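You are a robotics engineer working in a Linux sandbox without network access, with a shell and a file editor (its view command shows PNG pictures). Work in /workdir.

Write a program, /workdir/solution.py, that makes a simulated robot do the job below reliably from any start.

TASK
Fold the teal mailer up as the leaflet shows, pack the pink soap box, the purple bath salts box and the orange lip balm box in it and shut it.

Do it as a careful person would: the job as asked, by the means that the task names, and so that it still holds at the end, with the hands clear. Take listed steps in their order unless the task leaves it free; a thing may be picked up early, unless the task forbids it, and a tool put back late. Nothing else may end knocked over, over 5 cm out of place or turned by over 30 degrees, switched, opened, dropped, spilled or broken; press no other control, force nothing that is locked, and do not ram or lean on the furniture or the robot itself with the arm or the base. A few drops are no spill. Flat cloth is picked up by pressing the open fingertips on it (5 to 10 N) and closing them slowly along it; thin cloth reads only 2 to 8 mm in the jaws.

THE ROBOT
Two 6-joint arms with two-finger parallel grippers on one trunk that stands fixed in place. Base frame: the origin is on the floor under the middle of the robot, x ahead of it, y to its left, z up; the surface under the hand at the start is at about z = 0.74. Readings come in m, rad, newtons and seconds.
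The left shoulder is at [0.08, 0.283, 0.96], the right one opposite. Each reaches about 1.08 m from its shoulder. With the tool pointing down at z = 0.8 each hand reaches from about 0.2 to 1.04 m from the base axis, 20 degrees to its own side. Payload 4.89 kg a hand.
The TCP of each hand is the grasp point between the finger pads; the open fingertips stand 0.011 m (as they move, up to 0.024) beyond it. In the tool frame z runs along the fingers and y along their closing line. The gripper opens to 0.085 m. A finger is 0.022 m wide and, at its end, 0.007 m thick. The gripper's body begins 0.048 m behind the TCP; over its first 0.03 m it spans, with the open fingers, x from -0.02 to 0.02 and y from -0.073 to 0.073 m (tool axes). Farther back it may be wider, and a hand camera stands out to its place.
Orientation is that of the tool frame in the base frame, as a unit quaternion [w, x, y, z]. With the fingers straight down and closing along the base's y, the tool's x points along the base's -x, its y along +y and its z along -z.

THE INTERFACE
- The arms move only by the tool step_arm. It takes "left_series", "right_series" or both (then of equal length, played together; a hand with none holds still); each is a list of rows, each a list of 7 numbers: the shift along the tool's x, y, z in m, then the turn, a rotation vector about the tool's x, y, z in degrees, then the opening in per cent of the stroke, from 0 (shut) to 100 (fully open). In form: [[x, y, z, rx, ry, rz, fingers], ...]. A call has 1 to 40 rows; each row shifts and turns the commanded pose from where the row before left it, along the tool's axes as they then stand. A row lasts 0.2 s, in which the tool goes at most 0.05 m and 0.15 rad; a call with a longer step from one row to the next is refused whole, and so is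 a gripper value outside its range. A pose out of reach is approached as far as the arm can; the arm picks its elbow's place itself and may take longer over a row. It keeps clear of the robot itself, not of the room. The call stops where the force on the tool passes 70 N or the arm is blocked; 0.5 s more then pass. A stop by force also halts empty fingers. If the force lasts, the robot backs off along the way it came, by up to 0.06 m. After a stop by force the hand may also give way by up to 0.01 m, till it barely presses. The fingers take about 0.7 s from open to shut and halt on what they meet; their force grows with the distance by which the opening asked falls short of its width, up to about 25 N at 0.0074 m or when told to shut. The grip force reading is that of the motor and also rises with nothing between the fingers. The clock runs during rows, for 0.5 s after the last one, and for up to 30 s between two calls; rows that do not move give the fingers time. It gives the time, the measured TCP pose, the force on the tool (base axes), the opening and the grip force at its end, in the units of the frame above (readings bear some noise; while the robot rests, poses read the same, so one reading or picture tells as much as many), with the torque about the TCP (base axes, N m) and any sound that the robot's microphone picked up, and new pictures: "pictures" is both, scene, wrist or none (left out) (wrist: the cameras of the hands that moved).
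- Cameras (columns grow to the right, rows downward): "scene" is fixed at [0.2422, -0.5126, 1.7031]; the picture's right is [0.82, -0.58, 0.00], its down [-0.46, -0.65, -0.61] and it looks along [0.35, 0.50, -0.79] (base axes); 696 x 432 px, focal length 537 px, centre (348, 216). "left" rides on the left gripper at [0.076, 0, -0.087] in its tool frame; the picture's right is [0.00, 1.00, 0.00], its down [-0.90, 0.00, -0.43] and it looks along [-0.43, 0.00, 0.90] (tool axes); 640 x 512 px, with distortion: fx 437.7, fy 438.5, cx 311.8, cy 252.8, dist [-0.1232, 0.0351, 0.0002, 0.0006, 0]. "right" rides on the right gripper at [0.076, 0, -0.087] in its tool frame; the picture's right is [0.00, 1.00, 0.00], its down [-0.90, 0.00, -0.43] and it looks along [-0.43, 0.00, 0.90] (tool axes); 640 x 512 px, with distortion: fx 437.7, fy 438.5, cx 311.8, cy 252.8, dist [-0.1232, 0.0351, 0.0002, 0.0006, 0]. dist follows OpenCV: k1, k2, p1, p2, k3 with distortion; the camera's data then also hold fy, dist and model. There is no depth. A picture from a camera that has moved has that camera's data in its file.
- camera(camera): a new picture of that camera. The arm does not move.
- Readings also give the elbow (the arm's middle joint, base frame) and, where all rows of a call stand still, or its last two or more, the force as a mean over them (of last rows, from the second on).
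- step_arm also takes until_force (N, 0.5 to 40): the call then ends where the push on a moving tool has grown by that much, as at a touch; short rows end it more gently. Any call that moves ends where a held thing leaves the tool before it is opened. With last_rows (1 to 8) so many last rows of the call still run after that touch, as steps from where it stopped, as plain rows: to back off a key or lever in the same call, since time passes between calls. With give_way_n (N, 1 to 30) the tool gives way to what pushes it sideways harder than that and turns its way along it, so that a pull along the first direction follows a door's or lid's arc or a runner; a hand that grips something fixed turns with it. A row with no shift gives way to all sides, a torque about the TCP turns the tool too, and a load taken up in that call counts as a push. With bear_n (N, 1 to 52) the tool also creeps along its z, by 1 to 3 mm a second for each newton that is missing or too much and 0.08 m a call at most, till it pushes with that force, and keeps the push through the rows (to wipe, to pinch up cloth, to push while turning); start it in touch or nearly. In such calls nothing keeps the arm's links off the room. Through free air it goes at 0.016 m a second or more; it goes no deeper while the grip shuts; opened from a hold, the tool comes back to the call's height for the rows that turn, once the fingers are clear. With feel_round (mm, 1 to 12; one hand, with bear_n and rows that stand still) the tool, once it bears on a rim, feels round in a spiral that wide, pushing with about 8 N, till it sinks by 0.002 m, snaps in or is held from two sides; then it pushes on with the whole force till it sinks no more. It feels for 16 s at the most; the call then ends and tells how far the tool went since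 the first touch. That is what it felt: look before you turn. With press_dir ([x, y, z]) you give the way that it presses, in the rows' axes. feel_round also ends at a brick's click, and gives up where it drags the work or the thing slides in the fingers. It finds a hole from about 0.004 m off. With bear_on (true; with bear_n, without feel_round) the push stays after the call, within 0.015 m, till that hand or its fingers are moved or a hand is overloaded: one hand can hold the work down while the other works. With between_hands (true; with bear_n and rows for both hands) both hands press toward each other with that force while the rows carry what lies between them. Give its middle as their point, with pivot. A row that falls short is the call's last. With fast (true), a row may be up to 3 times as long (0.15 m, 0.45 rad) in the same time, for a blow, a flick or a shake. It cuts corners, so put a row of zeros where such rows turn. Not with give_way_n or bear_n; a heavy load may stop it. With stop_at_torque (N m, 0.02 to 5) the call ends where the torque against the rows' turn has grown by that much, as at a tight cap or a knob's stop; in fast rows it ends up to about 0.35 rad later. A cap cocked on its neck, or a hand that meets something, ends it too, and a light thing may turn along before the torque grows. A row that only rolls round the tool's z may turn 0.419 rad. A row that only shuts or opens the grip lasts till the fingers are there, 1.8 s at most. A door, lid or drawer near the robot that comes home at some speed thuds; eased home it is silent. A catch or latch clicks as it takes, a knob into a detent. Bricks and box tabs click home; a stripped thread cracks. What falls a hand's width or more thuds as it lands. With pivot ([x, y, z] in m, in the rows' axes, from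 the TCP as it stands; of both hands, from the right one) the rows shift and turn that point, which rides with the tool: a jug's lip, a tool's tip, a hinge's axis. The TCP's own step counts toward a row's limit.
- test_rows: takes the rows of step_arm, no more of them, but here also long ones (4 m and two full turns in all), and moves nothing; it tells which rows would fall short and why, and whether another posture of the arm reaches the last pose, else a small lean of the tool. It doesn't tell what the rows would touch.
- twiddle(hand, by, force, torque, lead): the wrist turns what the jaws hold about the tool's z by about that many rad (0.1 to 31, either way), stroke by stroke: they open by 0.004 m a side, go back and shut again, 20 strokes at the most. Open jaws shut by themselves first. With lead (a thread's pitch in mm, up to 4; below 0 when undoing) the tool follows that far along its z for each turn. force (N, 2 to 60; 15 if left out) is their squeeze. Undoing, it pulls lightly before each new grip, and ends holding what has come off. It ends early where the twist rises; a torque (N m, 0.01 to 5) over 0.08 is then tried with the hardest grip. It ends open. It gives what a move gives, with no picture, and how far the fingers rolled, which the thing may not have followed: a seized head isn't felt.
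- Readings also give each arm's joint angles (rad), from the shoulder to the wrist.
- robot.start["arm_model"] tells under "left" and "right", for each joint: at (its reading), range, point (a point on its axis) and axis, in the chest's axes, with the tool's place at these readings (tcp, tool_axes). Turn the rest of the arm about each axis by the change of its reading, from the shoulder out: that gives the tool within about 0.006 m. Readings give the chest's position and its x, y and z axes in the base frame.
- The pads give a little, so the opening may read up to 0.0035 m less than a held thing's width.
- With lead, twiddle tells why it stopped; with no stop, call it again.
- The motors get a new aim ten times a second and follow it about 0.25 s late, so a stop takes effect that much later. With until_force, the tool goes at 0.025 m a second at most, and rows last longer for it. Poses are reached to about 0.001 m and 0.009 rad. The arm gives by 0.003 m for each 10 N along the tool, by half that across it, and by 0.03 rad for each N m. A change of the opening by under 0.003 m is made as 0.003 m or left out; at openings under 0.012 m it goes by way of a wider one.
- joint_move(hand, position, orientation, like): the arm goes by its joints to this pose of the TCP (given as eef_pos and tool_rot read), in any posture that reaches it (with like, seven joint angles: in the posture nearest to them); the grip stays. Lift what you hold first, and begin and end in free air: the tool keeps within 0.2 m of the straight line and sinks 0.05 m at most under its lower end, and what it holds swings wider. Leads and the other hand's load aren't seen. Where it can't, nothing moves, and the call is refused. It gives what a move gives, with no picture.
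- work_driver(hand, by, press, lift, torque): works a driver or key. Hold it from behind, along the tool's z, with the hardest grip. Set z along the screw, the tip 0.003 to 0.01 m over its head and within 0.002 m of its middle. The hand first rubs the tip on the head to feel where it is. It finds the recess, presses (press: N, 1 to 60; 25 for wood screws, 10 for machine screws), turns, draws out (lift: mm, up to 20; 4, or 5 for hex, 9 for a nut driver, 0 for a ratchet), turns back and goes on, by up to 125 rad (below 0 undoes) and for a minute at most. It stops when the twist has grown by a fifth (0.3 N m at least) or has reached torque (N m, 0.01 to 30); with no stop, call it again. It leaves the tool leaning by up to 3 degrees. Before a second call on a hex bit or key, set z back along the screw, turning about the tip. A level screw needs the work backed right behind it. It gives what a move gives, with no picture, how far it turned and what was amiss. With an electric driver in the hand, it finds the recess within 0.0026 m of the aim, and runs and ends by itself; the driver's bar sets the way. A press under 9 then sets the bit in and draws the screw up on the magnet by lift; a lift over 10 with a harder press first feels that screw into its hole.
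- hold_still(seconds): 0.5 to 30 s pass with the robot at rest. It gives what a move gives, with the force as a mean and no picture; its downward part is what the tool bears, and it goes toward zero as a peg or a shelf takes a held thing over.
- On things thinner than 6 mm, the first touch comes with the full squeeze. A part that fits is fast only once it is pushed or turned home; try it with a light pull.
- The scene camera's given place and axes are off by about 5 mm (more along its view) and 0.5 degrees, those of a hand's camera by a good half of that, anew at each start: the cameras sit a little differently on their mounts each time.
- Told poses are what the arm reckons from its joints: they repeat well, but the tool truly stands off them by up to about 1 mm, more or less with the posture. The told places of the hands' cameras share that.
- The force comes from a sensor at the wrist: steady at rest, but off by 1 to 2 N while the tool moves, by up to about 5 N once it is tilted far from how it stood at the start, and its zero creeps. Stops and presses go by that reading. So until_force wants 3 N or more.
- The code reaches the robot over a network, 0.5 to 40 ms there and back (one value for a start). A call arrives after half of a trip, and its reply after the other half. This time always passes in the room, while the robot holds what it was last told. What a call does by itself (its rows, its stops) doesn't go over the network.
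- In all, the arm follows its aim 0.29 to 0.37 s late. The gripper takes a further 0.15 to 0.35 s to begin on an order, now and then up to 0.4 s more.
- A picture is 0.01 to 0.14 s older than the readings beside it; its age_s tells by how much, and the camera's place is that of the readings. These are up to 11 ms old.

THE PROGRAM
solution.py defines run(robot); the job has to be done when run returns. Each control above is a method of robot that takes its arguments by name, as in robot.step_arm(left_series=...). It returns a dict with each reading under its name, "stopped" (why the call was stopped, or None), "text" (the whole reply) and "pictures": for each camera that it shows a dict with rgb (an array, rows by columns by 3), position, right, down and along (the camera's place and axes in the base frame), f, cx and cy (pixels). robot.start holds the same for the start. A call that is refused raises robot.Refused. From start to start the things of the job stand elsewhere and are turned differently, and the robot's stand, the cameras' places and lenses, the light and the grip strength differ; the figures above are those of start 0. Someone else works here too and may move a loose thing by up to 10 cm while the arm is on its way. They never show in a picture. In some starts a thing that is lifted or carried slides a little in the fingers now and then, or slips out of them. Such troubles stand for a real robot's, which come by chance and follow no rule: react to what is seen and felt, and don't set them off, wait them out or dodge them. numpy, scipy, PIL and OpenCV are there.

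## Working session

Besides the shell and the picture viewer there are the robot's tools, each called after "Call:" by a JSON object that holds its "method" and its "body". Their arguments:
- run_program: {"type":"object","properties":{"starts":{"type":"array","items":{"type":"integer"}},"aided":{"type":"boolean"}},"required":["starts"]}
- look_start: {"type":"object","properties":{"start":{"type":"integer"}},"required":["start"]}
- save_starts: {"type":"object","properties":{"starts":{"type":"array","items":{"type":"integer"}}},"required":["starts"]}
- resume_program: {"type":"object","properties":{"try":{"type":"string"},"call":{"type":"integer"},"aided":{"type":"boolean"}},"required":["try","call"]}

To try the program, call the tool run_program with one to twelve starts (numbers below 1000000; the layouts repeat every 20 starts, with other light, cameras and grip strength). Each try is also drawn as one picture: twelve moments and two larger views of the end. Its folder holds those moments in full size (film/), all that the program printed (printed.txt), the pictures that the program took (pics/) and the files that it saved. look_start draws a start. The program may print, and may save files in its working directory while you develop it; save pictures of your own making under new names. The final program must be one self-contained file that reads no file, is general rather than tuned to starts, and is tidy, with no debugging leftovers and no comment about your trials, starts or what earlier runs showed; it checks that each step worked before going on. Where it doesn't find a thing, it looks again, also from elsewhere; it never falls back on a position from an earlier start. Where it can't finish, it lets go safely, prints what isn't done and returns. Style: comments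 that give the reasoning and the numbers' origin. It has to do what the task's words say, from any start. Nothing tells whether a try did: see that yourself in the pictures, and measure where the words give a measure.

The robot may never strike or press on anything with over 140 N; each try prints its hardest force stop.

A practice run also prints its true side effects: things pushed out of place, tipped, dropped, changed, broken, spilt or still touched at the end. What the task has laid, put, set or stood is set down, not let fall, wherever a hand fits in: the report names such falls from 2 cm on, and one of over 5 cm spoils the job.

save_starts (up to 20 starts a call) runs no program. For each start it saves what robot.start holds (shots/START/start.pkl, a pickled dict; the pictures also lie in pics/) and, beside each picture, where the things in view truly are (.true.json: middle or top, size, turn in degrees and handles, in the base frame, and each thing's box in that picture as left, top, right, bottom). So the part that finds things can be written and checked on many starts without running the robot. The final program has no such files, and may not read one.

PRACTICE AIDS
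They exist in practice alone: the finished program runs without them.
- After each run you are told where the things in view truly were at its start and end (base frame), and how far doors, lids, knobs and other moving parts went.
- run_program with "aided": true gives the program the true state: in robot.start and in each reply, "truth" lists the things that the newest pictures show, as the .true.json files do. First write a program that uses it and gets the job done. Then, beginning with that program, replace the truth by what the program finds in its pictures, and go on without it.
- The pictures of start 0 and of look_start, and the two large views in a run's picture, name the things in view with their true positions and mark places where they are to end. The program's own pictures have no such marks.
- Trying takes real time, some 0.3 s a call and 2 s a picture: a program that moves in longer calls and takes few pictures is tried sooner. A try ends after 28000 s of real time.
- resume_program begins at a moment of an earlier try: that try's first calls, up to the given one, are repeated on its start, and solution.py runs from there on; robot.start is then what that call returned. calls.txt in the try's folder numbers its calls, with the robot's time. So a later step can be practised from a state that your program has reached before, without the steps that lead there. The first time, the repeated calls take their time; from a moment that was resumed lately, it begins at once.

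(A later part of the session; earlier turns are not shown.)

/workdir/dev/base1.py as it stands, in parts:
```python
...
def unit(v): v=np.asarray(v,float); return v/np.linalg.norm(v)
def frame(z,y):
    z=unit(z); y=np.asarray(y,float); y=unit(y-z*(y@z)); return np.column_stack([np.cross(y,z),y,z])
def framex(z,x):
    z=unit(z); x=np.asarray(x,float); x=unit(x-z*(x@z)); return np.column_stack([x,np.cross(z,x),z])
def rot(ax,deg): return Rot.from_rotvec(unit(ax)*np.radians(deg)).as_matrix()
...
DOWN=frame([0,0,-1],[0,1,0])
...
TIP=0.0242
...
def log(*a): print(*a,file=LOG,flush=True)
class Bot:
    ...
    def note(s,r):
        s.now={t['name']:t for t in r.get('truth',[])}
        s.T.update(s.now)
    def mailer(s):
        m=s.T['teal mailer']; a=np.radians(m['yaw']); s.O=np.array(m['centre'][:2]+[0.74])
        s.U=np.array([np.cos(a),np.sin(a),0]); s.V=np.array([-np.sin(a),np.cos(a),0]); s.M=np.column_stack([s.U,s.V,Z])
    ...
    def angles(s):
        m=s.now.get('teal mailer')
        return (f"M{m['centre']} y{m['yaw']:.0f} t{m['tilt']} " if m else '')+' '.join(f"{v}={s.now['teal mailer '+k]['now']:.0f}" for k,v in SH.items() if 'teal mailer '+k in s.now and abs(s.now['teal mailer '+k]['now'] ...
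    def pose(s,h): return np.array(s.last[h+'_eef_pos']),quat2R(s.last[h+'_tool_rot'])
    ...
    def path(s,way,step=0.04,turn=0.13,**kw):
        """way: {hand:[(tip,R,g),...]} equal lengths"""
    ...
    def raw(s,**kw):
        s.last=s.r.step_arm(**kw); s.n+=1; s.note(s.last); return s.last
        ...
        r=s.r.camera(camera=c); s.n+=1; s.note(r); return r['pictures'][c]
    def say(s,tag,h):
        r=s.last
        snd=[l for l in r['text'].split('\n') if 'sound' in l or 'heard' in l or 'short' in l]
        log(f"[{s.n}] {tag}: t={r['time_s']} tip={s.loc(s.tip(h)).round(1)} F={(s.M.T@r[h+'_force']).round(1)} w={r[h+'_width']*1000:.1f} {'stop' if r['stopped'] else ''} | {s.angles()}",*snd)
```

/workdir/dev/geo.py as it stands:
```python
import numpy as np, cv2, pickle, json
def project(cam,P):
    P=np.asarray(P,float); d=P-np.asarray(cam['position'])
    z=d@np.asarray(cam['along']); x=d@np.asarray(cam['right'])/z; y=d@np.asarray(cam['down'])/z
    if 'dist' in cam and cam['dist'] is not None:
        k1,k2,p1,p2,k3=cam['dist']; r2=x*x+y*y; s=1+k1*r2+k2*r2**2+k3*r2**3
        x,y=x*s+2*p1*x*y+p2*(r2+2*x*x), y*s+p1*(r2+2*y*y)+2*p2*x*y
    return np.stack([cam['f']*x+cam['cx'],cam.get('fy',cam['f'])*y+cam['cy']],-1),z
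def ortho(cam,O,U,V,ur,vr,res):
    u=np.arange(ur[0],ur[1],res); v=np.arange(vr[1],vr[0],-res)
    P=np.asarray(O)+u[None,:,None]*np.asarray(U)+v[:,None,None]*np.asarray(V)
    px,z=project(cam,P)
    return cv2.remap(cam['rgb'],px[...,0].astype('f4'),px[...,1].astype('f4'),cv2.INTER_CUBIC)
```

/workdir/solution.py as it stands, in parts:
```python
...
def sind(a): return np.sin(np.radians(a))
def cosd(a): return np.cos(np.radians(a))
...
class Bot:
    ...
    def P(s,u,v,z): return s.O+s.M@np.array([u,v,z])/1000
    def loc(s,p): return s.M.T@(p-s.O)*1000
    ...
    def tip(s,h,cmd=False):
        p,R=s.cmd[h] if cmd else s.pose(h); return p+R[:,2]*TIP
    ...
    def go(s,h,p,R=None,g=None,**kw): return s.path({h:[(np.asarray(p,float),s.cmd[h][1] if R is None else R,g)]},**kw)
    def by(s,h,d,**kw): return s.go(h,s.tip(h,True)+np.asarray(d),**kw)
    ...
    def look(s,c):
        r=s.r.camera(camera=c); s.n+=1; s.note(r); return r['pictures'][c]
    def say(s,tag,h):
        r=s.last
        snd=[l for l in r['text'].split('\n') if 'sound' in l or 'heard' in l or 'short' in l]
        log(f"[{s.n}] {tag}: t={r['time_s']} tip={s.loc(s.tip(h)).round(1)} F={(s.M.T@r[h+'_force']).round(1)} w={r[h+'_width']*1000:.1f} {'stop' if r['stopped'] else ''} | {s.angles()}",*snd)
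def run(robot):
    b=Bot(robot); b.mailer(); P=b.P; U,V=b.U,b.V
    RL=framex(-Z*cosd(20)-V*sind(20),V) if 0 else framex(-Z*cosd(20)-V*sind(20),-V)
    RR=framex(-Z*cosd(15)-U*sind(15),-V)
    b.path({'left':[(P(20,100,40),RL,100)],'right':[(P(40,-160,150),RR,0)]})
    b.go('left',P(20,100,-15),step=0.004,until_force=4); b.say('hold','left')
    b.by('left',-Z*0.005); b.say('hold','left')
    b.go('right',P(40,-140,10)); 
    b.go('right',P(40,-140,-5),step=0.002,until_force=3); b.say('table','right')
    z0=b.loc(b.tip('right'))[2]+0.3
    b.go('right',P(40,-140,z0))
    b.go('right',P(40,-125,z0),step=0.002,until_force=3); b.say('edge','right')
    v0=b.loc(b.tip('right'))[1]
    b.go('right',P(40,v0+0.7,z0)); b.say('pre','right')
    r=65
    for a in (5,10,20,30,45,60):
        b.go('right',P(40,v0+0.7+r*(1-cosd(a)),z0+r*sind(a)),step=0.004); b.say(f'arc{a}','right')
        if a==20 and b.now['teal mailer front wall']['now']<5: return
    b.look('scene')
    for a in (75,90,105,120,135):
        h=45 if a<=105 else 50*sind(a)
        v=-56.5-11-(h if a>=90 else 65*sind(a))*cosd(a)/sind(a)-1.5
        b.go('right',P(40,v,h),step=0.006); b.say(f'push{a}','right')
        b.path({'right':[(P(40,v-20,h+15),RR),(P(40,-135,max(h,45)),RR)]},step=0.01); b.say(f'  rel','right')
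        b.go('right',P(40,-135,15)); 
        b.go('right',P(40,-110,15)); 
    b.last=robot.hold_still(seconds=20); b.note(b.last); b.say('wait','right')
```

Call:
{"method": "run_program", "body": {"starts": [19], "aided": true}}

```text
start 19: the program ran to its end; ended at 17 s after 11 calls; force stops 0; side effects: gift back is still touched; picture: runs/005_start19/film.png
truly, at the start (base frame, m): teal mailer middle [0.442, 0.231, 0.741], turned -87.0 degrees; pink soap box middle [0.66, 0.445, 0.75], turned 78.0 degrees; teal mailer inside top [0.446, 0.232, 0.743], turned -87.0 degrees; purple bath salts box middle [0.641, 0.035, 0.749], turned -85.0 degrees; orange lip balm box middle [0.652, -0.165, 0.749], turned -42.0 degrees; teal mailer left lid wing middle [0.613, 0.347, 0.741], turned to 0.0 degrees (shut 90.0, open 0.0); teal mailer left back ear middle [0.523, 0.351, 0.741], turned to 0.0 degrees (shut 90.0, open 0.0); teal mailer right lid wing middle [0.625, 0.136, 0.741], turned to 0.0 degrees (shut 90.0, open 0.0); teal mailer right inner wall middle [0.454, 0.034, 0.741], turned to 0.0 degrees (shut 90.0, open 0.0); teal mailer right back ear middle [0.536, 0.121, 0.741], turned to 0.0 degrees (shut 90.0, open 0.0); teal mailer right wall top middle [0.452, 0.07, 0.741], turned to 0.0 degrees (shut 90.0, open 0.0); teal mailer left wall top middle [0.433, 0.393, 0.741], turned to 0.0 degrees (shut 90.0, open 0.0); teal mailer left inner wall middle [0.431, 0.428, 0.741], turned to 0.0 degrees (shut 90.0, open 0.0); teal mailer left outer wall middle [0.435, 0.357, 0.741], turned to -0.0 degrees (shut 90.0, open 0.0); teal mailer lid middle [0.619, 0.241, 0.741], turned to -0.0 degrees (shut 90.0, open 0.0); mailer leaflet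 middle [0.877, -0.288, 0.873], turned -89.0 degrees
truly, at the end (base frame, m): teal mailer middle [0.445, 0.232, 0.742], turned -87.0 degrees; pink soap box middle [0.66, 0.445, 0.75], turned 78.0 degrees; teal mailer inside top [0.449, 0.232, 0.743], turned -87.0 degrees; purple bath salts box middle [0.641, 0.035, 0.749], turned -85.0 degrees; orange lip balm box middle [0.652, -0.165, 0.749], turned -42.0 degrees; teal mailer back wall middle [0.534, 0.237, 0.742], turned to -0.0 degrees (shut 90.0, open 0.0); teal mailer front wall middle [0.357, 0.227, 0.742], turned to -0.0 degrees (shut 90.0, open 0.0); teal mailer lid middle [0.622, 0.241, 0.742], turned to 0.0 degrees (shut 90.0, open 0.0); teal mailer right front ear middle [0.364, 0.112, 0.742], turned to 0.0 degrees (shut 90.0, open 0.0); teal mailer right back ear middle [0.539, 0.122, 0.742], turned to 0.0 degrees (shut 90.0, open 0.0); teal mailer right lid wing middle [0.628, 0.136, 0.742], turned to 0.0 degrees (shut 90.0, open 0.0); teal mailer left back ear middle [0.526, 0.351, 0.742], turned to 0.0 degrees (shut 90.0, open 0.0); teal mailer left lid wing middle [0.616, 0.347, 0.742], turned to 0.0 degrees (shut 90.0, open 0.0); teal mailer right outer wall middle [0.452, 0.106, 0.742], turned to 0.0 degrees (shut 90.0, open 0.0); teal mailer tuck flap middle [0.705, 0.246, 0.742], turned to -0.0 degrees (shut 90.0, open 0.0); teal mailer left front ear middle [0.351, 0.341, 0.742], turned to 0.0 degrees (shut 90.0, open 0.0)
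truly, parts that move: teal mailer left lid wing turns from 90 (shut) to 0 (open) degrees: 0 at the start, 0 to 0 on the way, 0 at the end; teal mailer left back ear turns from 90 (shut) to 0 (open) degrees: 0 at the start, 0 to 0 on the way, 0 at the end; teal mailer right lid wing turns from 90 (shut) to 0 (open) degrees: 0 at the start, 0 to 0 on the way, 0 at the end; teal mailer right inner wall turns from 90 (shut) to 0 (open) degrees: 0 at the start, 0 to 0 on the way, 0 at the end; teal mailer right back ear turns from 90 (shut) to 0 (open) degrees: 0 at the start, 0 to 0 on the way, 0 at the end; teal mailer right wall top turns from 90 (shut) to 0 (open) degrees: 0 at the start, 0 to 0 on the way, -0 at the end; teal mailer left wall top turns from 90 (shut) to 0 (open) degrees: 0 at the start, 0 to 0 on the way, 0 at the end; teal mailer left inner wall turns from 90 (shut) to 0 (open) degrees: 0 at the start, 0 to 0 on the way, 0 at the end
```

```bash
cd /workdir; cat $(ls -d runs/* | tail -1)/log.txt
```

```text
[2] hold: t=6.3 tip=[19.4 99.7 -5.4] F=[-1.1  0.7  0.4] w=85.2 stop | M[0.442, 0.231, 0.742] y-87 t0 
[3] hold: t=7.2 tip=[19.4 99.6 -5.9] F=[-1.7 -3.3 12.5] w=85.5  | M[0.442, 0.231, 0.742] y-87 t0 
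[5] table: t=10.5 tip=[  40.4 -140.2    0.9] F=[ 0.6 -0.   0.3] w=0.0 stop | M[0.442, 0.231, 0.742] y-87 t0 
[7] edge: t=13.2 tip=[  39.7 -130.5    1.2] F=[ 0.3 -1.1 -0.1] w=0.0 stop | M[0.445, 0.232, 0.742] y-87 t0 
[8] pre: t=14.1 tip=[  39.7 -129.5    1.4] F=[-0.  -0.4 -0.1] w=0.0  | M[0.445, 0.232, 0.742] y-87 t0 
[9] arc5: t=15.1 tip=[  39.7 -129.5    6.4] F=[ 0.5 -0.6 -0.3] w=0.0  | M[0.445, 0.232, 0.742] y-87 t0 
[10] arc10: t=16.1 tip=[  40.4 -128.7   12.6] F=[ 0.3 -0.5 -0.2] w=0.0  | M[0.445, 0.232, 0.742] y-87 t0 
[11] arc20: t=17.3 tip=[  39.8 -125.8   23. ] F=[ 1.  -0.7  0. ] w=0.0  | M[0.445, 0.232, 0.742] y-87 t0 
```

```bash
cd /workdir; python3 - <<'EOF'
s=open('solution.py').read()
i=s.index("    b.go('right',P(40,-125,z0)"); j=s.index("    b.look('scene')")
s=s[:i]+'''    b.go('right',P(40,-135,z0))
    for k in range(10):
        b.by('right',V*0.0007); b.say('edge','right')
        if b.last['right_force']@V<-4: break
    v0=b.loc(b.tip('right',True))[1]
    r=65
    for a in (2,5,10,20,30,45,60):
        b.go('right',P(40,v0+r*(1-cosd(a)),z0+r*sind(a)),step=0.004); b.say(f'arc{a}','right')
        if a==20 and b.now['teal mailer front wall']['now']<5: return
'''+s[j:]
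open('solution.py','w').write(s)
EOF
```

```text
(no output)
```

Call:
{"method": "run_program", "body": {"starts": [19], "aided": true}}

```text
start 19: the program ran to its end; ended at 24 s after 21 calls; force stops 0; side effects: gift back is still touched; picture: runs/006_start19/film.png
truly, at the start (base frame, m): teal mailer middle [0.442, 0.231, 0.741], turned -87.0 degrees; pink soap box middle [0.66, 0.445, 0.75], turned 78.0 degrees; teal mailer inside top [0.446, 0.232, 0.743], turned -87.0 degrees; purple bath salts box middle [0.641, 0.035, 0.749], turned -85.0 degrees; orange lip balm box middle [0.652, -0.165, 0.749], turned -42.0 degrees; teal mailer left lid wing middle [0.613, 0.347, 0.741], turned to 0.0 degrees (shut 90.0, open 0.0); teal mailer left back ear middle [0.523, 0.351, 0.741], turned to 0.0 degrees (shut 90.0, open 0.0); teal mailer right lid wing middle [0.625, 0.136, 0.741], turned to 0.0 degrees (shut 90.0, open 0.0); teal mailer right inner wall middle [0.454, 0.034, 0.741], turned to 0.0 degrees (shut 90.0, open 0.0); teal mailer right back ear middle [0.536, 0.121, 0.741], turned to 0.0 degrees (shut 90.0, open 0.0); teal mailer right wall top middle [0.452, 0.07, 0.741], turned to 0.0 degrees (shut 90.0, open 0.0); teal mailer left wall top middle [0.433, 0.393, 0.741], turned to 0.0 degrees (shut 90.0, open 0.0); teal mailer left inner wall middle [0.431, 0.428, 0.741], turned to 0.0 degrees (shut 90.0, open 0.0); teal mailer left outer wall middle [0.435, 0.357, 0.741], turned to -0.0 degrees (shut 90.0, open 0.0); teal mailer lid middle [0.619, 0.241, 0.741], turned to -0.0 degrees (shut 90.0, open 0.0); mailer leaflet middle [0.877, -0.288, 0.873], turned -89.0 degrees
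truly, at the end (base frame, m): teal mailer middle [0.446, 0.232, 0.742], turned -87.0 degrees; pink soap box middle [0.66, 0.445, 0.75], turned 78.0 degrees; teal mailer inside top [0.45, 0.232, 0.743], turned -87.0 degrees; purple bath salts box middle [0.641, 0.035, 0.749], turned -85.0 degrees; orange lip balm box middle [0.652, -0.165, 0.749], turned -42.0 degrees; teal mailer back wall middle [0.535, 0.237, 0.741], turned to -0.0 degrees (shut 90.0, open 0.0); teal mailer front wall middle [0.357, 0.227, 0.742], turned to -0.0 degrees (shut 90.0, open 0.0); teal mailer lid middle [0.622, 0.241, 0.742], turned to 0.0 degrees (shut 90.0, open 0.0); teal mailer right front ear middle [0.365, 0.112, 0.742], turned to 0.0 degrees (shut 90.0, open 0.0); teal mailer right back ear middle [0.54, 0.122, 0.742], turned to 0.0 degrees (shut 90.0, open 0.0); teal mailer right lid wing middle [0.628, 0.136, 0.742], turned to 0.0 degrees (shut 90.0, open 0.0); teal mailer left back ear middle [0.527, 0.351, 0.742], turned to 0.0 degrees (shut 90.0, open 0.0); teal mailer left lid wing middle [0.616, 0.347, 0.742], turned to 0.0 degrees (shut 90.0, open 0.0); teal mailer right outer wall middle [0.453, 0.106, 0.742], turned to 0.0 degrees (shut 90.0, open 0.0); teal mailer tuck flap middle [0.706, 0.246, 0.742], turned to -0.0 degrees (shut 90.0, open 0.0); teal mailer left front ear middle [0.352, 0.342, 0.742], turned to 0.0 degrees (shut 90.0, open 0.0)
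truly, parts that move: teal mailer left lid wing turns from 90 (shut) to 0 (open) degrees: 0 at the start, 0 to 0 on the way, 0 at the end; teal mailer left back ear turns from 90 (shut) to 0 (open) degrees: 0 at the start, 0 to 0 on the way, 0 at the end; teal mailer right lid wing turns from 90 (shut) to 0 (open) degrees: 0 at the start, 0 to 0 on the way, 0 at the end; teal mailer right inner wall turns from 90 (shut) to 0 (open) degrees: 0 at the start, 0 to 0 on the way, 0 at the end; teal mailer right back ear turns from 90 (shut) to 0 (open) degrees: 0 at the start, 0 to 0 on the way, 0 at the end; teal mailer right wall top turns from 90 (shut) to 0 (open) degrees: 0 at the start, 0 to 0 on the way, -0 at the end; teal mailer left wall top turns from 90 (shut) to 0 (open) degrees: 0 at the start, 0 to 0 on the way, 0 at the end; teal mailer left inner wall turns from 90 (shut) to 0 (open) degrees: 0 at the start, 0 to 0 on the way, 0 at the end
```

```bash
cd /workdir; cat $(ls -d runs/* | tail -1)/log.txt
```

```text
[2] hold: t=6.5 tip=[19.8 99.9 -5.5] F=[-1.   0.8  0. ] w=85.2 stop | M[0.442, 0.231, 0.742] y-87 t0 
[3] hold: t=7.3 tip=[19.9 99.8 -6. ] F=[-1.9 -3.5 12.9] w=85.5  | M[0.442, 0.231, 0.742] y-87 t0 
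[5] table: t=10.6 tip=[  40.  -139.9    0.9] F=[ 0.6 -0.3  0.8] w=0.0 stop | M[0.442, 0.231, 0.742] y-87 t0 
[8] edge: t=13.1 tip=[  40.  -134.2    1. ] F=[ 1.1 -0.8 -0.2] w=0.0  | M[0.442, 0.231, 0.742] y-87 t0 
[9] edge: t=13.9 tip=[  39.9 -134.3    1. ] F=[ 1.2 -1.1 -0.1] w=0.0  | M[0.442, 0.231, 0.742] y-87 t0 
[10] edge: t=14.7 tip=[  39.8 -133.4    1.1] F=[ 0.9 -0.5 -0.3] w=0.0  | M[0.442, 0.231, 0.742] y-87 t0 
[11] edge: t=15.5 tip=[  39.9 -132.3    1. ] F=[ 0.3 -1.2 -0.5] w=0.0  | M[0.442, 0.231, 0.742] y-87 t0 
[12] edge: t=16.4 tip=[  39.9 -132.3    1. ] F=[ 0.5 -1.1 -0.4] w=0.0  | M[0.442, 0.231, 0.742] y-87 t0 
[13] edge: t=17.2 tip=[  39.7 -131.5    1.1] F=[ 0.5 -2.2 -0.2] w=0.0  | M[0.443, 0.231, 0.742] y-87 t0 
[14] edge: t=18.0 tip=[  39.4 -130.7    1.3] F=[ 0.8 -2.7  0.4] w=0.0  | M[0.443, 0.231, 0.742] y-87 t0 
[15] edge: t=18.8 tip=[  39.6 -130.2    1.4] F=[ 0.8 -2.4  0.1] w=0.0  | M[0.444, 0.232, 0.742] y-87 t0 
[16] edge: t=19.6 tip=[  39.3 -129.5    1.3] F=[ 0.5 -2.   0.2] w=0.0  | M[0.445, 0.232, 0.742] y-87 t0 
[17] edge: t=20.5 tip=[  40.3 -128.4    1.4] F=[ 0.5 -2.3  0. ] w=0.0  | M[0.446, 0.232, 0.742] y-87 t0 
[18] arc2: t=21.3 tip=[  40.3 -128.2    3.8] F=[-0.3 -1.7  0.4] w=0.0  | M[0.446, 0.232, 0.742] y-87 t0 
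[19] arc5: t=22.1 tip=[  40.  -127.4    6.7] F=[ 0.9 -0.   0.1] w=0.0  | M[0.446, 0.232, 0.742] y-87 t0 
[20] arc10: t=23.1 tip=[  40.5 -127.5   11.8] F=[-0.  -0.4 -0.3] w=0.0  | M[0.446, 0.232, 0.742] y-87 t0 
[21] arc20: t=24.3 tip=[  39.6 -124.2   23.5] F=[ 0.7 -0.5  0.1] w=0.0  | M[0.446, 0.232, 0.742] y-87 t0 
```

```bash
cd /workdir; python3 - <<'EOF'
s=open('dev/base1.py').read()
i=s.index("    def say(")
s=s[:i]+'''    def say(s,tag,h=None):
        r=s.last
        snd=[l for l in r['text'].split('\\n') if 'sound' in l or 'heard' in l or 'short' in l]
        f=lambda v:'('+' '.join(f'{x:.1f}' for x in v)+')'
        hs=' '.join(f"{k[0].upper()}{f(s.loc(s.tip(k)))} F{f(s.M.T@r[k+'_force'])}"+(f" w{r[k+'_width']*1000:.1f}" if r[k+'_width']>0.0005 else '') for k in ([h] if h else ['left','right']))
        log(f"[{s.n}] {tag}: {r['time_s']:.0f}s {hs} {'stop' if r['stopped'] else ''}| {s.angles()}",*snd)
'''
open('dev/base1.py','w').write(s)
EOF
cat dev/base1.py > solution.py; cat >> solution.py <<'EOF'
def run(robot):
    b=Bot(robot); b.mailer(); P=b.P; U,V=b.U,b.V
    RL=framex(-Z*cosd(10)-V*sind(10),-V)
    RR=framex(-Z*cosd(15)-U*sind(15),-V)
    b.path({'left':[(P(20,100,40),RL,100)],'right':[(P(40,-160,150),RR,0)]})
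    b.go('left',P(20,100,-15),step=0.004,until_force=4); b.say('hold')
    b.by('left',np.array(b.cmd['left'][1][:,2])*0.008); b.say('hold')
    b.go('right',P(40,-140,10)); 
    b.go('right',P(40,-140,-5),step=0.002,until_force=3); b.say('table')
    z0=b.loc(b.tip('right'))[2]
    b.go('right',P(40,-134,z0))
    for k in range(10):
        b.by('right',V*0.001); b.say('edge')
        if b.last['right_force']@V<-6: break
    b.look('scene'); b.look('left'); b.look('right')
    v0=b.loc(b.tip('right',True))[1]
    r=65
    for a in (1,2,3,5,10,20,30,45,60):
        b.go('right',P(40,v0+r*(1-cosd(a)),z0+r*sind(a)),step=0.004); b.say(f'arc{a}')
        if a==20 and b.T['teal mailer front wall']['now']<5: return
    b.look('scene')
    for a in (75,90,105,120,135):
        h=45 if a<=105 else 50*sind(a)
        v=-56.5-11-(h if a>=90 else 65*sind(a))*cosd(a)/sind(a)-1.5
        b.go('right',P(40,v,h),step=0.006); b.say(f'push{a}','right')
        b.path({'right':[(P(40,v-20,h+15),RR),(P(40,-135,max(h,45)),RR)]},step=0.01); b.say(f'  rel','right')
        b.go('right',P(40,-135,15)); 
        b.go('right',P(40,-110,15)); 
    b.last=robot.hold_still(seconds=20); b.note(b.last); b.say('wait','right')
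EOF
```

```text
(no output)
```

Call:
{"method": "run_program", "body": {"starts": [19], "aided": true}}

```text
start 19: the program ran to its end; ended at 25 s after 25 calls; force stops 0; side effects: gift back is still touched; picture: runs/007_start19/film.png
truly, at the start (base frame, m): teal mailer middle [0.442, 0.231, 0.741], turned -87.0 degrees; pink soap box middle [0.66, 0.445, 0.75], turned 78.0 degrees; teal mailer inside top [0.446, 0.232, 0.743], turned -87.0 degrees; purple bath salts box middle [0.641, 0.035, 0.749], turned -85.0 degrees; orange lip balm box middle [0.652, -0.165, 0.749], turned -42.0 degrees; teal mailer left lid wing middle [0.613, 0.347, 0.741], turned to 0.0 degrees (shut 90.0, open 0.0); teal mailer left back ear middle [0.523, 0.351, 0.741], turned to 0.0 degrees (shut 90.0, open 0.0); teal mailer right lid wing middle [0.625, 0.136, 0.741], turned to 0.0 degrees (shut 90.0, open 0.0); teal mailer right inner wall middle [0.454, 0.034, 0.741], turned to 0.0 degrees (shut 90.0, open 0.0); teal mailer right back ear middle [0.536, 0.121, 0.741], turned to 0.0 degrees (shut 90.0, open 0.0); teal mailer right wall top middle [0.452, 0.07, 0.741], turned to 0.0 degrees (shut 90.0, open 0.0); teal mailer left wall top middle [0.433, 0.393, 0.741], turned to 0.0 degrees (shut 90.0, open 0.0); teal mailer left inner wall middle [0.431, 0.428, 0.741], turned to 0.0 degrees (shut 90.0, open 0.0); teal mailer left outer wall middle [0.435, 0.357, 0.741], turned to -0.0 degrees (shut 90.0, open 0.0); teal mailer lid middle [0.619, 0.241, 0.741], turned to -0.0 degrees (shut 90.0, open 0.0); mailer leaflet middle [0.877, -0.288, 0.873], turned -89.0 degrees
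truly, at the end (base frame, m): teal mailer middle [0.45, 0.232, 0.741], turned -86.0 degrees; pink soap box middle [0.66, 0.445, 0.75], turned 78.0 degrees; teal mailer inside top [0.454, 0.232, 0.743], turned -86.0 degrees; purple bath salts box middle [0.641, 0.035, 0.749], turned -85.0 degrees; orange lip balm box middle [0.652, -0.165, 0.749], turned -42.0 degrees; teal mailer back wall middle [0.539, 0.238, 0.741], turned to -0.0 degrees (shut 90.0, open 0.0); teal mailer front wall middle [0.362, 0.226, 0.742], turned to 1.0 degrees (shut 90.0, open 0.0); teal mailer lid middle [0.626, 0.244, 0.742], turned to 0.3 degrees (shut 90.0, open 0.0); teal mailer right front ear middle [0.371, 0.111, 0.742], turned to -0.0 degrees (shut 90.0, open 0.0); teal mailer right back ear middle [0.546, 0.123, 0.742], turned to 0.0 degrees (shut 90.0, open 0.0); teal mailer right lid wing middle [0.634, 0.138, 0.742], turned to 0.0 degrees (shut 90.0, open 0.0); teal mailer left back ear middle [0.53, 0.352, 0.742], turned to 0.0 degrees (shut 90.0, open 0.0); teal mailer right outer wall middle [0.459, 0.106, 0.742], turned to 0.0 degrees (shut 90.0, open 0.0); teal mailer left lid wing middle [0.619, 0.349, 0.742], turned to 0.0 degrees (shut 90.0, open 0.0); teal mailer tuck flap middle [0.71, 0.249, 0.742], turned to -0.0 degrees (shut 90.0, open 0.0); teal mailer right wall top middle [0.461, 0.07, 0.742], turned to -0.0 degrees (shut 90.0, open 0.0)
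truly, parts that move: teal mailer left lid wing turns from 90 (shut) to 0 (open) degrees: 0 at the start, 0 to 0 on the way, 0 at the end; teal mailer left back ear turns from 90 (shut) to 0 (open) degrees: 0 at the start, 0 to 0 on the way, 0 at the end; teal mailer right lid wing turns from 90 (shut) to 0 (open) degrees: 0 at the start, 0 to 0 on the way, 0 at the end; teal mailer right inner wall turns from 90 (shut) to 0 (open) degrees: 0 at the start, 0 to 0 on the way, 0 at the end; teal mailer right back ear turns from 90 (shut) to 0 (open) degrees: 0 at the start, 0 to 0 on the way, 0 at the end; teal mailer right wall top turns from 90 (shut) to 0 (open) degrees: 0 at the start, 0 to 0 on the way, -0 at the end; teal mailer left wall top turns from 90 (shut) to 0 (open) degrees: 0 at the start, 0 to 0 on the way, 0 at the end; teal mailer left inner wall turns from 90 (shut) to 0 (open) degrees: 0 at the start, 0 to 0 on the way, 0 at the end
```

```bash
cd /workdir; cat $(ls -d runs/* | tail -1)/log.txt
```

```text
[2] hold: 6s L(20.2 100.1 -8.1) F(-0.2 0.3 1.4) w85.2 R(39.7 -159.9 150.1) F(0.8 -0.2 -0.2) stop| M[0.442, 0.231, 0.742] y-87 t0 
[3] hold: 7s L(20.0 100.0 -8.9) F(0.3 -2.5 17.9) w85.5 R(39.8 -160.3 150.3) F(0.6 -0.5 -0.4) | M[0.442, 0.231, 0.742] y-87 t0 
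[5] table: 11s L(20.0 100.2 -8.4) F(-0.1 -0.1 1.8) w85.2 R(40.2 -140.1 1.0) F(0.4 -0.6 0.3) stop| M[0.442, 0.231, 0.742] y-87 t0 
[7] edge: 12s L(19.9 100.2 -8.1) F(-0.7 0.2 1.5) w85.2 R(39.3 -133.0 1.0) F(1.0 -0.7 -0.5) | M[0.442, 0.231, 0.742] y-87 t0 
[8] edge: 13s L(19.9 100.2 -8.1) F(-0.8 0.5 1.5) w85.2 R(40.1 -131.4 1.1) F(0.9 -0.7 -0.3) | M[0.442, 0.231, 0.742] y-87 t0 
[9] edge: 14s L(19.9 100.6 -8.2) F(-0.7 0.5 2.3) w85.2 R(40.1 -130.9 1.2) F(1.1 -2.6 0.2) | M[0.443, 0.231, 0.742] y-87 t0 
[10] edge: 15s L(20.0 100.7 -8.2) F(-0.8 1.5 2.3) w85.2 R(40.1 -130.7 1.2) F(1.4 -3.7 0.0) | M[0.443, 0.231, 0.742] y-87 t0 
[11] edge: 16s L(20.0 100.7 -8.3) F(-0.9 1.5 2.0) w85.2 R(39.7 -129.4 0.9) F(0.9 -4.1 -0.1) | M[0.444, 0.232, 0.742] y-87 t0 
[12] edge: 16s L(20.0 100.6 -8.2) F(-0.8 1.4 2.4) w85.2 R(39.4 -128.3 1.0) F(0.9 -4.5 0.7) | M[0.446, 0.232, 0.742] y-87 t0 
[13] edge: 17s L(20.0 100.6 -8.2) F(-0.6 1.3 2.4) w85.2 R(39.4 -127.2 0.9) F(0.9 -3.7 0.7) | M[0.447, 0.232, 0.742] y-87 t0 
[14] edge: 18s L(20.0 100.6 -8.3) F(-0.5 1.4 2.2) w85.2 R(39.4 -127.2 0.8) F(0.6 -3.4 0.3) | M[0.447, 0.232, 0.742] y-87 t0 
[15] edge: 19s L(20.0 100.6 -8.3) F(-0.8 1.4 2.0) w85.2 R(39.9 -126.1 0.9) F(0.4 -3.8 0.8) | M[0.448, 0.231, 0.742] y-86 t0 
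[16] edge: 20s L(20.0 100.6 -8.3) F(-0.5 1.3 2.5) w85.2 R(39.8 -124.9 1.0) F(1.4 -4.3 0.7) | M[0.449, 0.232, 0.742] y-86 t0 
[20] arc1: 21s L(20.0 100.6 -8.3) F(-0.7 1.4 2.3) w85.2 R(40.1 -125.0 1.5) F(0.6 -3.4 -0.1) | M[0.449, 0.232, 0.742] y-86 t0 
[21] arc2: 21s L(20.0 100.6 -8.3) F(-0.6 1.2 2.3) w85.2 R(39.9 -124.9 2.8) F(0.3 -3.7 0.3) | M[0.449, 0.232, 0.742] y-86 t1 
[22] arc3: 22s L(20.0 100.6 -8.3) F(-0.5 1.4 2.6) w85.2 R(39.5 -125.0 3.5) F(1.2 -3.8 -0.1) | M[0.449, 0.232, 0.742] y-86 t1 B=1
[23] arc5: 23s L(20.1 100.6 -8.3) F(-0.3 1.6 2.1) w85.2 R(39.9 -124.8 6.0) F(0.5 -3.4 -0.8) | M[0.449, 0.232, 0.743] y-86 t2 B=2
[24] arc10: 24s L(20.1 100.6 -8.3) F(-1.0 1.0 2.3) w85.2 R(39.9 -123.7 11.5) F(1.1 -3.1 -0.2) | M[0.45, 0.231, 0.744] y-86 t2 B=2
[25] arc20: 25s L(20.0 100.4 -8.3) F(-0.7 0.9 2.3) w85.2 R(39.4 -119.8 23.0) F(0.2 -0.0 -0.7) | M[0.45, 0.232, 0.741] y-86 t0 F=1
```

```bash
cd /workdir
python3 - <<'EOF'
s=open('solution.py').read()
i=s.index("    b.path({'left'"); j=s.index("    for k in range(10)")
s=s[:i]+'''    b.path({'left':[(P(10,35,40),RL,100)],'right':[(P(40,-160,150),RR,0)]})
    b.go('right',P(40,-140,10)); 
    b.go('right',P(40,-140,-5),step=0.002,until_force=3); b.say('table')
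    z0=b.loc(b.tip('right'))[2]
    b.go('left',P(10,35,-15),step=0.004,until_force=4); b.say('hold')
    b.by('left',np.array(b.cmd['left'][1][:,2])*0.007); b.say('hold')
    b.go('right',P(40,-133,z0))
'''+s[j:]
s=s.replace("b.look('scene'); b.look('left'); b.look('right')","b.look('scene')").replace("(1,2,3,5,10,20,30,45,60)","(3,6,10,15,20,30,45,60)").replace("<-6","<-5")
open('solution.py','w').write(s)
EOF
```

```text
(no output)
```

Call:
{"method": "run_program", "body": {"starts": [19], "aided": true}}

```text
start 19: the program ran to its end; ended at 19 s after 16 calls; force stops 0; side effects: gift is still touched; picture: runs/008_start19/film.png
truly, at the start (base frame, m): teal mailer middle [0.442, 0.231, 0.741], turned -87.0 degrees; pink soap box middle [0.66, 0.445, 0.75], turned 78.0 degrees; teal mailer inside top [0.446, 0.232, 0.743], turned -87.0 degrees; purple bath salts box middle [0.641, 0.035, 0.749], turned -85.0 degrees; orange lip balm box middle [0.652, -0.165, 0.749], turned -42.0 degrees; teal mailer left lid wing middle [0.613, 0.347, 0.741], turned to 0.0 degrees (shut 90.0, open 0.0); teal mailer left back ear middle [0.523, 0.351, 0.741], turned to 0.0 degrees (shut 90.0, open 0.0); teal mailer right lid wing middle [0.625, 0.136, 0.741], turned to 0.0 degrees (shut 90.0, open 0.0); teal mailer right inner wall middle [0.454, 0.034, 0.741], turned to 0.0 degrees (shut 90.0, open 0.0); teal mailer right back ear middle [0.536, 0.121, 0.741], turned to 0.0 degrees (shut 90.0, open 0.0); teal mailer right wall top middle [0.452, 0.07, 0.741], turned to 0.0 degrees (shut 90.0, open 0.0); teal mailer left wall top middle [0.433, 0.393, 0.741], turned to 0.0 degrees (shut 90.0, open 0.0); teal mailer left inner wall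 middle [0.431, 0.428, 0.741], turned to 0.0 degrees (shut 90.0, open 0.0); teal mailer left outer wall middle [0.435, 0.357, 0.741], turned to -0.0 degrees (shut 90.0, open 0.0); teal mailer lid middle [0.619, 0.241, 0.741], turned to -0.0 degrees (shut 90.0, open 0.0); mailer leaflet middle [0.877, -0.288, 0.873], turned -89.0 degrees
truly, at the end (base frame, m): teal mailer middle [0.443, 0.231, 0.741], turned -87.0 degrees; pink soap box middle [0.66, 0.445, 0.75], turned 78.0 degrees; teal mailer inside top [0.447, 0.231, 0.743], turned -87.0 degrees; purple bath salts box middle [0.641, 0.035, 0.749], turned -85.0 degrees; orange lip balm box middle [0.652, -0.165, 0.749], turned -42.0 degrees; teal mailer back wall middle [0.532, 0.236, 0.741], turned to -0.0 degrees (shut 90.0, open 0.0); teal mailer front wall middle [0.354, 0.226, 0.742], turned to 0.5 degrees (shut 90.0, open 0.0); teal mailer right front ear middle [0.362, 0.111, 0.742], turned to -0.0 degrees (shut 90.0, open 0.0); teal mailer right back ear middle [0.537, 0.122, 0.742], turned to 0.0 degrees (shut 90.0, open 0.0); teal mailer right outer wall middle [0.45, 0.105, 0.742], turned to 0.0 degrees (shut 90.0, open 0.0); teal mailer left back ear middle [0.523, 0.351, 0.742], turned to 0.0 degrees (shut 90.0, open 0.0); teal mailer lid middle [0.619, 0.242, 0.742], turned to 0.1 degrees (shut 90.0, open 0.0); teal mailer left outer wall middle [0.435, 0.357, 0.742], turned to 0.0 degrees (shut 90.0, open 0.0); teal mailer right wall top middle [0.453, 0.069, 0.742], turned to -0.0 degrees (shut 90.0, open 0.0); teal mailer right lid wing middle [0.626, 0.136, 0.742], turned to 0.0 degrees (shut 90.0, open 0.0); teal mailer left front ear middle [0.348, 0.341, 0.742], turned to -0.0 degrees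 (shut 90.0, open 0.0)
truly, parts that move: teal mailer left lid wing turns from 90 (shut) to 0 (open) degrees: 0 at the start, 0 to 0 on the way, 0 at the end; teal mailer left back ear turns from 90 (shut) to 0 (open) degrees: 0 at the start, 0 to 0 on the way, 0 at the end; teal mailer right lid wing turns from 90 (shut) to 0 (open) degrees: 0 at the start, 0 to 0 on the way, 0 at the end; teal mailer right inner wall turns from 90 (shut) to 0 (open) degrees: 0 at the start, 0 to 0 on the way, 0 at the end; teal mailer right back ear turns from 90 (shut) to 0 (open) degrees: 0 at the start, 0 to 0 on the way, 0 at the end; teal mailer right wall top turns from 90 (shut) to 0 (open) degrees: 0 at the start, 0 to 0 on the way, -0 at the end; teal mailer left wall top turns from 90 (shut) to 0 (open) degrees: 0 at the start, 0 to 0 on the way, -0 at the end; teal mailer left inner wall turns from 90 (shut) to 0 (open) degrees: 0 at the start, 0 to 0 on the way, 0 at the end
```

```bash
cd /workdir; cat $(ls -d runs/* | tail -1)/log.txt
```

```text
[3] table: 6s L(9.9 35.1 39.6) F(-0.8 0.1 -0.5) w85.2 R(39.8 -139.5 0.8) F(0.8 -0.9 0.5) stop| M[0.442, 0.231, 0.741] y-87 t0 
[4] hold: 10s L(10.1 35.6 -8.1) F(-0.4 0.3 0.4) w85.2 R(39.8 -139.5 0.9) F(0.6 -0.8 0.2) stop| M[0.442, 0.231, 0.741] y-87 t0 
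[5] hold: 11s L(10.3 35.9 -8.8) F(-2.3 -2.3 18.0) w85.5 R(39.8 -139.8 1.0) F(0.5 -1.2 0.0) | M[0.442, 0.231, 0.741] y-87 t0 
[7] edge: 12s L(10.4 36.0 -8.8) F(-2.2 -2.3 18.0) w85.5 R(40.0 -132.7 1.4) F(0.9 -0.2 -0.4) | M[0.442, 0.231, 0.741] y-87 t0 
[8] edge: 13s L(10.4 36.0 -8.8) F(-2.2 -2.2 17.4) w85.5 R(39.8 -131.5 1.0) F(-0.0 -2.6 0.0) | M[0.442, 0.231, 0.741] y-87 t0 
[9] edge: 14s L(10.4 36.0 -8.8) F(-2.4 -2.1 17.6) w85.5 R(39.9 -131.5 1.0) F(0.7 -3.7 -0.3) | M[0.442, 0.231, 0.741] y-87 t0 
[10] edge: 15s L(10.4 36.0 -8.8) F(-2.3 -1.9 17.5) w85.5 R(39.9 -131.4 1.0) F(1.4 -6.2 0.4) | M[0.442, 0.231, 0.741] y-87 t0 
[12] arc3: 16s L(10.5 36.2 -8.9) F(-1.8 -1.6 17.6) w85.5 R(40.4 -131.1 3.8) F(0.7 -6.3 -1.4) | M[0.443, 0.231, 0.742] y-87 t0 F=2
[13] arc6: 16s L(10.5 36.3 -8.9) F(-1.4 -1.8 17.5) w85.5 R(40.3 -130.7 6.4) F(0.8 -5.3 -1.2) | M[0.443, 0.231, 0.742] y-87 t0 F=3
[14] arc10: 17s L(10.5 36.3 -8.8) F(-1.7 -1.7 17.5) w85.5 R(40.2 -130.3 11.1) F(0.8 -4.6 -0.9) | M[0.443, 0.231, 0.742] y-87 t1 F=4 B=1
[15] arc15: 18s L(10.5 36.3 -8.9) F(-1.8 -1.4 17.7) w85.5 R(40.0 -126.8 17.5) F(0.4 -0.3 0.0) | M[0.443, 0.231, 0.741] y-87 t0 
[16] arc20: 19s L(10.5 36.3 -8.9) F(-1.6 -1.6 17.4) w85.5 R(39.8 -125.7 23.3) F(0.5 -1.1 -1.1) | M[0.443, 0.231, 0.741] y-87 t0 
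```

```bash
cd /workdir; cat dev/base1.py > solution.py; cat >> solution.py <<'EOF'
def run(robot):
    b=Bot(robot); b.mailer()
    T=np.array([0.55,0.15,0.90])
    def cam(h,target,dist,along,right):
        Rc=frame(along,right); R=Rc@rot([0,1,0],np.degrees(np.arctan2(0.43,0.9)))
        return np.array(target)-unit(along)*dist-R@np.array([0.076,0,-0.087])+R[:,2]*TIP,R
    k=0
    for dist,up in ((0.2,0.035),(0.33,0.09)):
      p,R=cam('right',T+Z*up,dist,[0,1,0],[-1,0,0])
      for yaw,g in ((0,0),(90,0),(90,50),(90,100)):
        b.path({'left':[(T,rot(Z,-yaw)@DOWN,g)],'right':[(p,R,100)]})
        b.raw(left_series=[[0]*6+[g]]*3)
        b.say('pose')
        pic=b.look('right'); pickle.dump((pic,b.pose('left'),b.last['left_width']),open(f'g{k}.pkl','wb')); k+=1
EOF
```

```text
(no output)
```

Call:
{"method": "run_program", "body": {"starts": [19], "aided": true}}

```text
start 19: the program ran to its end; ended at 29 s after 24 calls; force stops 0; side effects: none; picture: runs/009_start19/film.png
truly, at the start (base frame, m): teal mailer middle [0.442, 0.231, 0.741], turned -87.0 degrees; pink soap box middle [0.66, 0.445, 0.75], turned 78.0 degrees; teal mailer inside top [0.446, 0.232, 0.743], turned -87.0 degrees; purple bath salts box middle [0.641, 0.035, 0.749], turned -85.0 degrees; orange lip balm box middle [0.652, -0.165, 0.749], turned -42.0 degrees; teal mailer left lid wing middle [0.613, 0.347, 0.741], turned to 0.0 degrees (shut 90.0, open 0.0); teal mailer left back ear middle [0.523, 0.351, 0.741], turned to 0.0 degrees (shut 90.0, open 0.0); teal mailer right lid wing middle [0.625, 0.136, 0.741], turned to 0.0 degrees (shut 90.0, open 0.0); teal mailer right inner wall middle [0.454, 0.034, 0.741], turned to 0.0 degrees (shut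 90.0, open 0.0); teal mailer right back ear middle [0.536, 0.121, 0.741], turned to 0.0 degrees (shut 90.0, open 0.0); teal mailer right wall top middle [0.452, 0.07, 0.741], turned to 0.0 degrees (shut 90.0, open 0.0); teal mailer left wall top middle [0.433, 0.393, 0.741], turned to 0.0 degrees (shut 90.0, open 0.0); teal mailer left inner wall middle [0.431, 0.428, 0.741], turned to 0.0 degrees (shut 90.0, open 0.0); teal mailer left outer wall middle [0.435, 0.357, 0.741], turned to -0.0 degrees (shut 90.0, open 0.0); teal mailer lid middle [0.619, 0.241, 0.741], turned to -0.0 degrees (shut 90.0, open 0.0); mailer leaflet middle [0.877, -0.288, 0.873], turned -89.0 degrees
truly, at the end (base frame, m): teal mailer middle [0.442, 0.231, 0.741], turned -87.0 degrees; pink soap box middle [0.66, 0.445, 0.75], turned 78.0 degrees; teal mailer inside top [0.446, 0.232, 0.743], turned -87.0 degrees; purple bath salts box middle [0.641, 0.035, 0.749], turned -85.0 degrees; orange lip balm box middle [0.652, -0.165, 0.749], turned -42.0 degrees; teal mailer right back ear middle [0.536, 0.121, 0.741], turned to 0.0 degrees (shut 90.0, open 0.0); teal mailer right lid wing middle [0.625, 0.136, 0.741], turned to 0.0 degrees (shut 90.0, open 0.0); teal mailer back wall middle [0.531, 0.236, 0.741], turned to -0.0 degrees (shut 90.0, open 0.0); teal mailer right outer wall middle [0.45, 0.105, 0.741], turned to -0.0 degrees (shut 90.0, open 0.0); teal mailer lid middle [0.619, 0.241, 0.741], turned to -0.0 degrees (shut 90.0, open 0.0); teal mailer right wall top middle [0.452, 0.07, 0.741], turned to 0.0 degrees (shut 90.0, open 0.0); teal mailer right inner wall middle [0.454, 0.034, 0.741], turned to 0.0 degrees (shut 90.0, open 0.0); teal mailer tuck flap middle [0.702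, 0.246, 0.741], turned to -0.0 degrees (shut 90.0, open 0.0); teal mailer right front ear middle [0.361, 0.111, 0.741], turned to -0.0 degrees (shut 90.0, open 0.0); teal mailer left back ear middle [0.523, 0.351, 0.741], turned to 0.0 degrees (shut 90.0, open 0.0); teal mailer left lid wing middle [0.613, 0.347, 0.741], turned to 0.0 degrees (shut 90.0, open 0.0)
truly, parts that move: teal mailer left lid wing turns from 90 (shut) to 0 (open) degrees: 0 at the start, 0 to 0 on the way, 0 at the end; teal mailer left back ear turns from 90 (shut) to 0 (open) degrees: 0 at the start, 0 to 0 on the way, 0 at the end; teal mailer right lid wing turns from 90 (shut) to 0 (open) degrees: 0 at the start, 0 to 0 on the way, 0 at the end; teal mailer right inner wall turns from 90 (shut) to 0 (open) degrees: 0 at the start, 0 to 0 on the way, 0 at the end; teal mailer right back ear turns from 90 (shut) to 0 (open) degrees: 0 at the start, 0 to 0 on the way, 0 at the end; teal mailer right wall top turns from 90 (shut) to 0 (open) degrees: 0 at the start, 0 to 0 on the way, 0 at the end; teal mailer left wall top turns from 90 (shut) to 0 (open) degrees: 0 at the start, 0 to 0 on the way, 0 at the end; teal mailer left inner wall turns from 90 (shut) to 0 (open) degrees: 0 at the start, 0 to 0 on the way, 0 at the end
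```

```bash
cd /workdir; D=$(ls -d runs/* | tail -1); cut -c1-200 $D/log.txt; python3 -c "
import sys; sys.path.insert(0,'dev')
from geo import *
out=[]
for k in range(8):
    pic,(p,R),w=pickle.load(open('$D/g%d.pkl'%k,'rb'))
    ax=R[:,0] if k%4==0 else R[:,1]
    if k<4: ur,vr,res=(-0.075,0.075),(-0.035,0.115),0.0003
    else: ur,vr,res=(-0.125,0.125),(-0.04,0.21),0.0005
    im=ortho(pic,p,ax,-R[:,2],ur,vr,res)[:500,:500]
    im=np.ascontiguousarray((255*(im/255.)**0.55).astype('u1')[:,:,::-1])
    st=10 if k<4 else 20
    for x in range(-120,121,st):
        X=int((x/1000-ur[0])/res); cv2.line(im,(X,0),(X,499),(0,0,255) if x==0 else (0,160,255),1) if x==0 else cv2.line(im,(X,490),(X,499),(0,0,255),1); cv2.putText(im,str(x),(X-12,486),0,0.35,(0,0,255))
    for y in range(-40,210,st):
        Y=int((vr[1]-y/1000)/res); cv2.line(im,(0,Y),(10,Y),(0,0,255),1); cv2.putText(im,str(-y),(12,Y+4),0,0.35,(0,0,255))
    out.append(im)
cv2.imwrite('view/grip.png',np.vstack([np.hstack(out[:4]),np.hstack(out[4:])]))
"
```

```text
[2] pose: 5s L(86.7 103.5 160.5) F(-0.5 -0.3 0.3) R(153.3 99.8 215.5) F(1.8 -1.4 0.8) w85.2 | M[0.442, 0.231, 0.741] y-87 t0 
[5] pose: 9s L(86.7 103.3 160.6) F(-0.4 -0.3 0.1) R(153.3 99.7 215.5) F(1.4 -1.6 0.6) w85.2 | M[0.442, 0.231, 0.741] y-87 t0 
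[8] pose: 12s L(86.7 103.3 160.6) F(-0.2 -0.1 0.3) w42.9 R(153.3 99.7 215.5) F(1.3 -1.3 0.7) w85.2 | M[0.442, 0.231, 0.741] y-87 t0 
[11] pose: 15s L(86.8 103.3 160.6) F(-0.1 -0.3 0.0) w85.2 R(153.3 99.7 215.4) F(1.5 -1.6 0.8) w85.2 | M[0.442, 0.231, 0.741] y-87 t0 
[14] pose: 19s L(86.8 103.5 160.6) F(-0.5 0.2 0.7) R(282.1 93.1 270.7) F(1.1 -1.4 0.7) w85.2 | M[0.442, 0.231, 0.741] y-87 t0 
[17] pose: 24s L(87.1 103.9 160.6) F(-0.3 -0.1 0.0) R(282.1 93.1 270.7) F(1.5 -1.4 1.4) w85.2 | M[0.442, 0.231, 0.741] y-87 t0 
[20] pose: 26s L(87.1 103.9 160.6) F(-0.1 0.2 0.1) w42.3 R(282.1 93.1 270.7) F(1.3 -1.4 0.7) w85.2 | M[0.442, 0.231, 0.741] y-87 t0 
[23] pose: 29s L(87.1 103.9 160.6) F(-0.6 0.2 0.1) w85.2 R(282.1 93.1 270.7) F(1.3 -1.5 1.2) w85.2 | M[0.442, 0.231, 0.741] y-87 t0 
```

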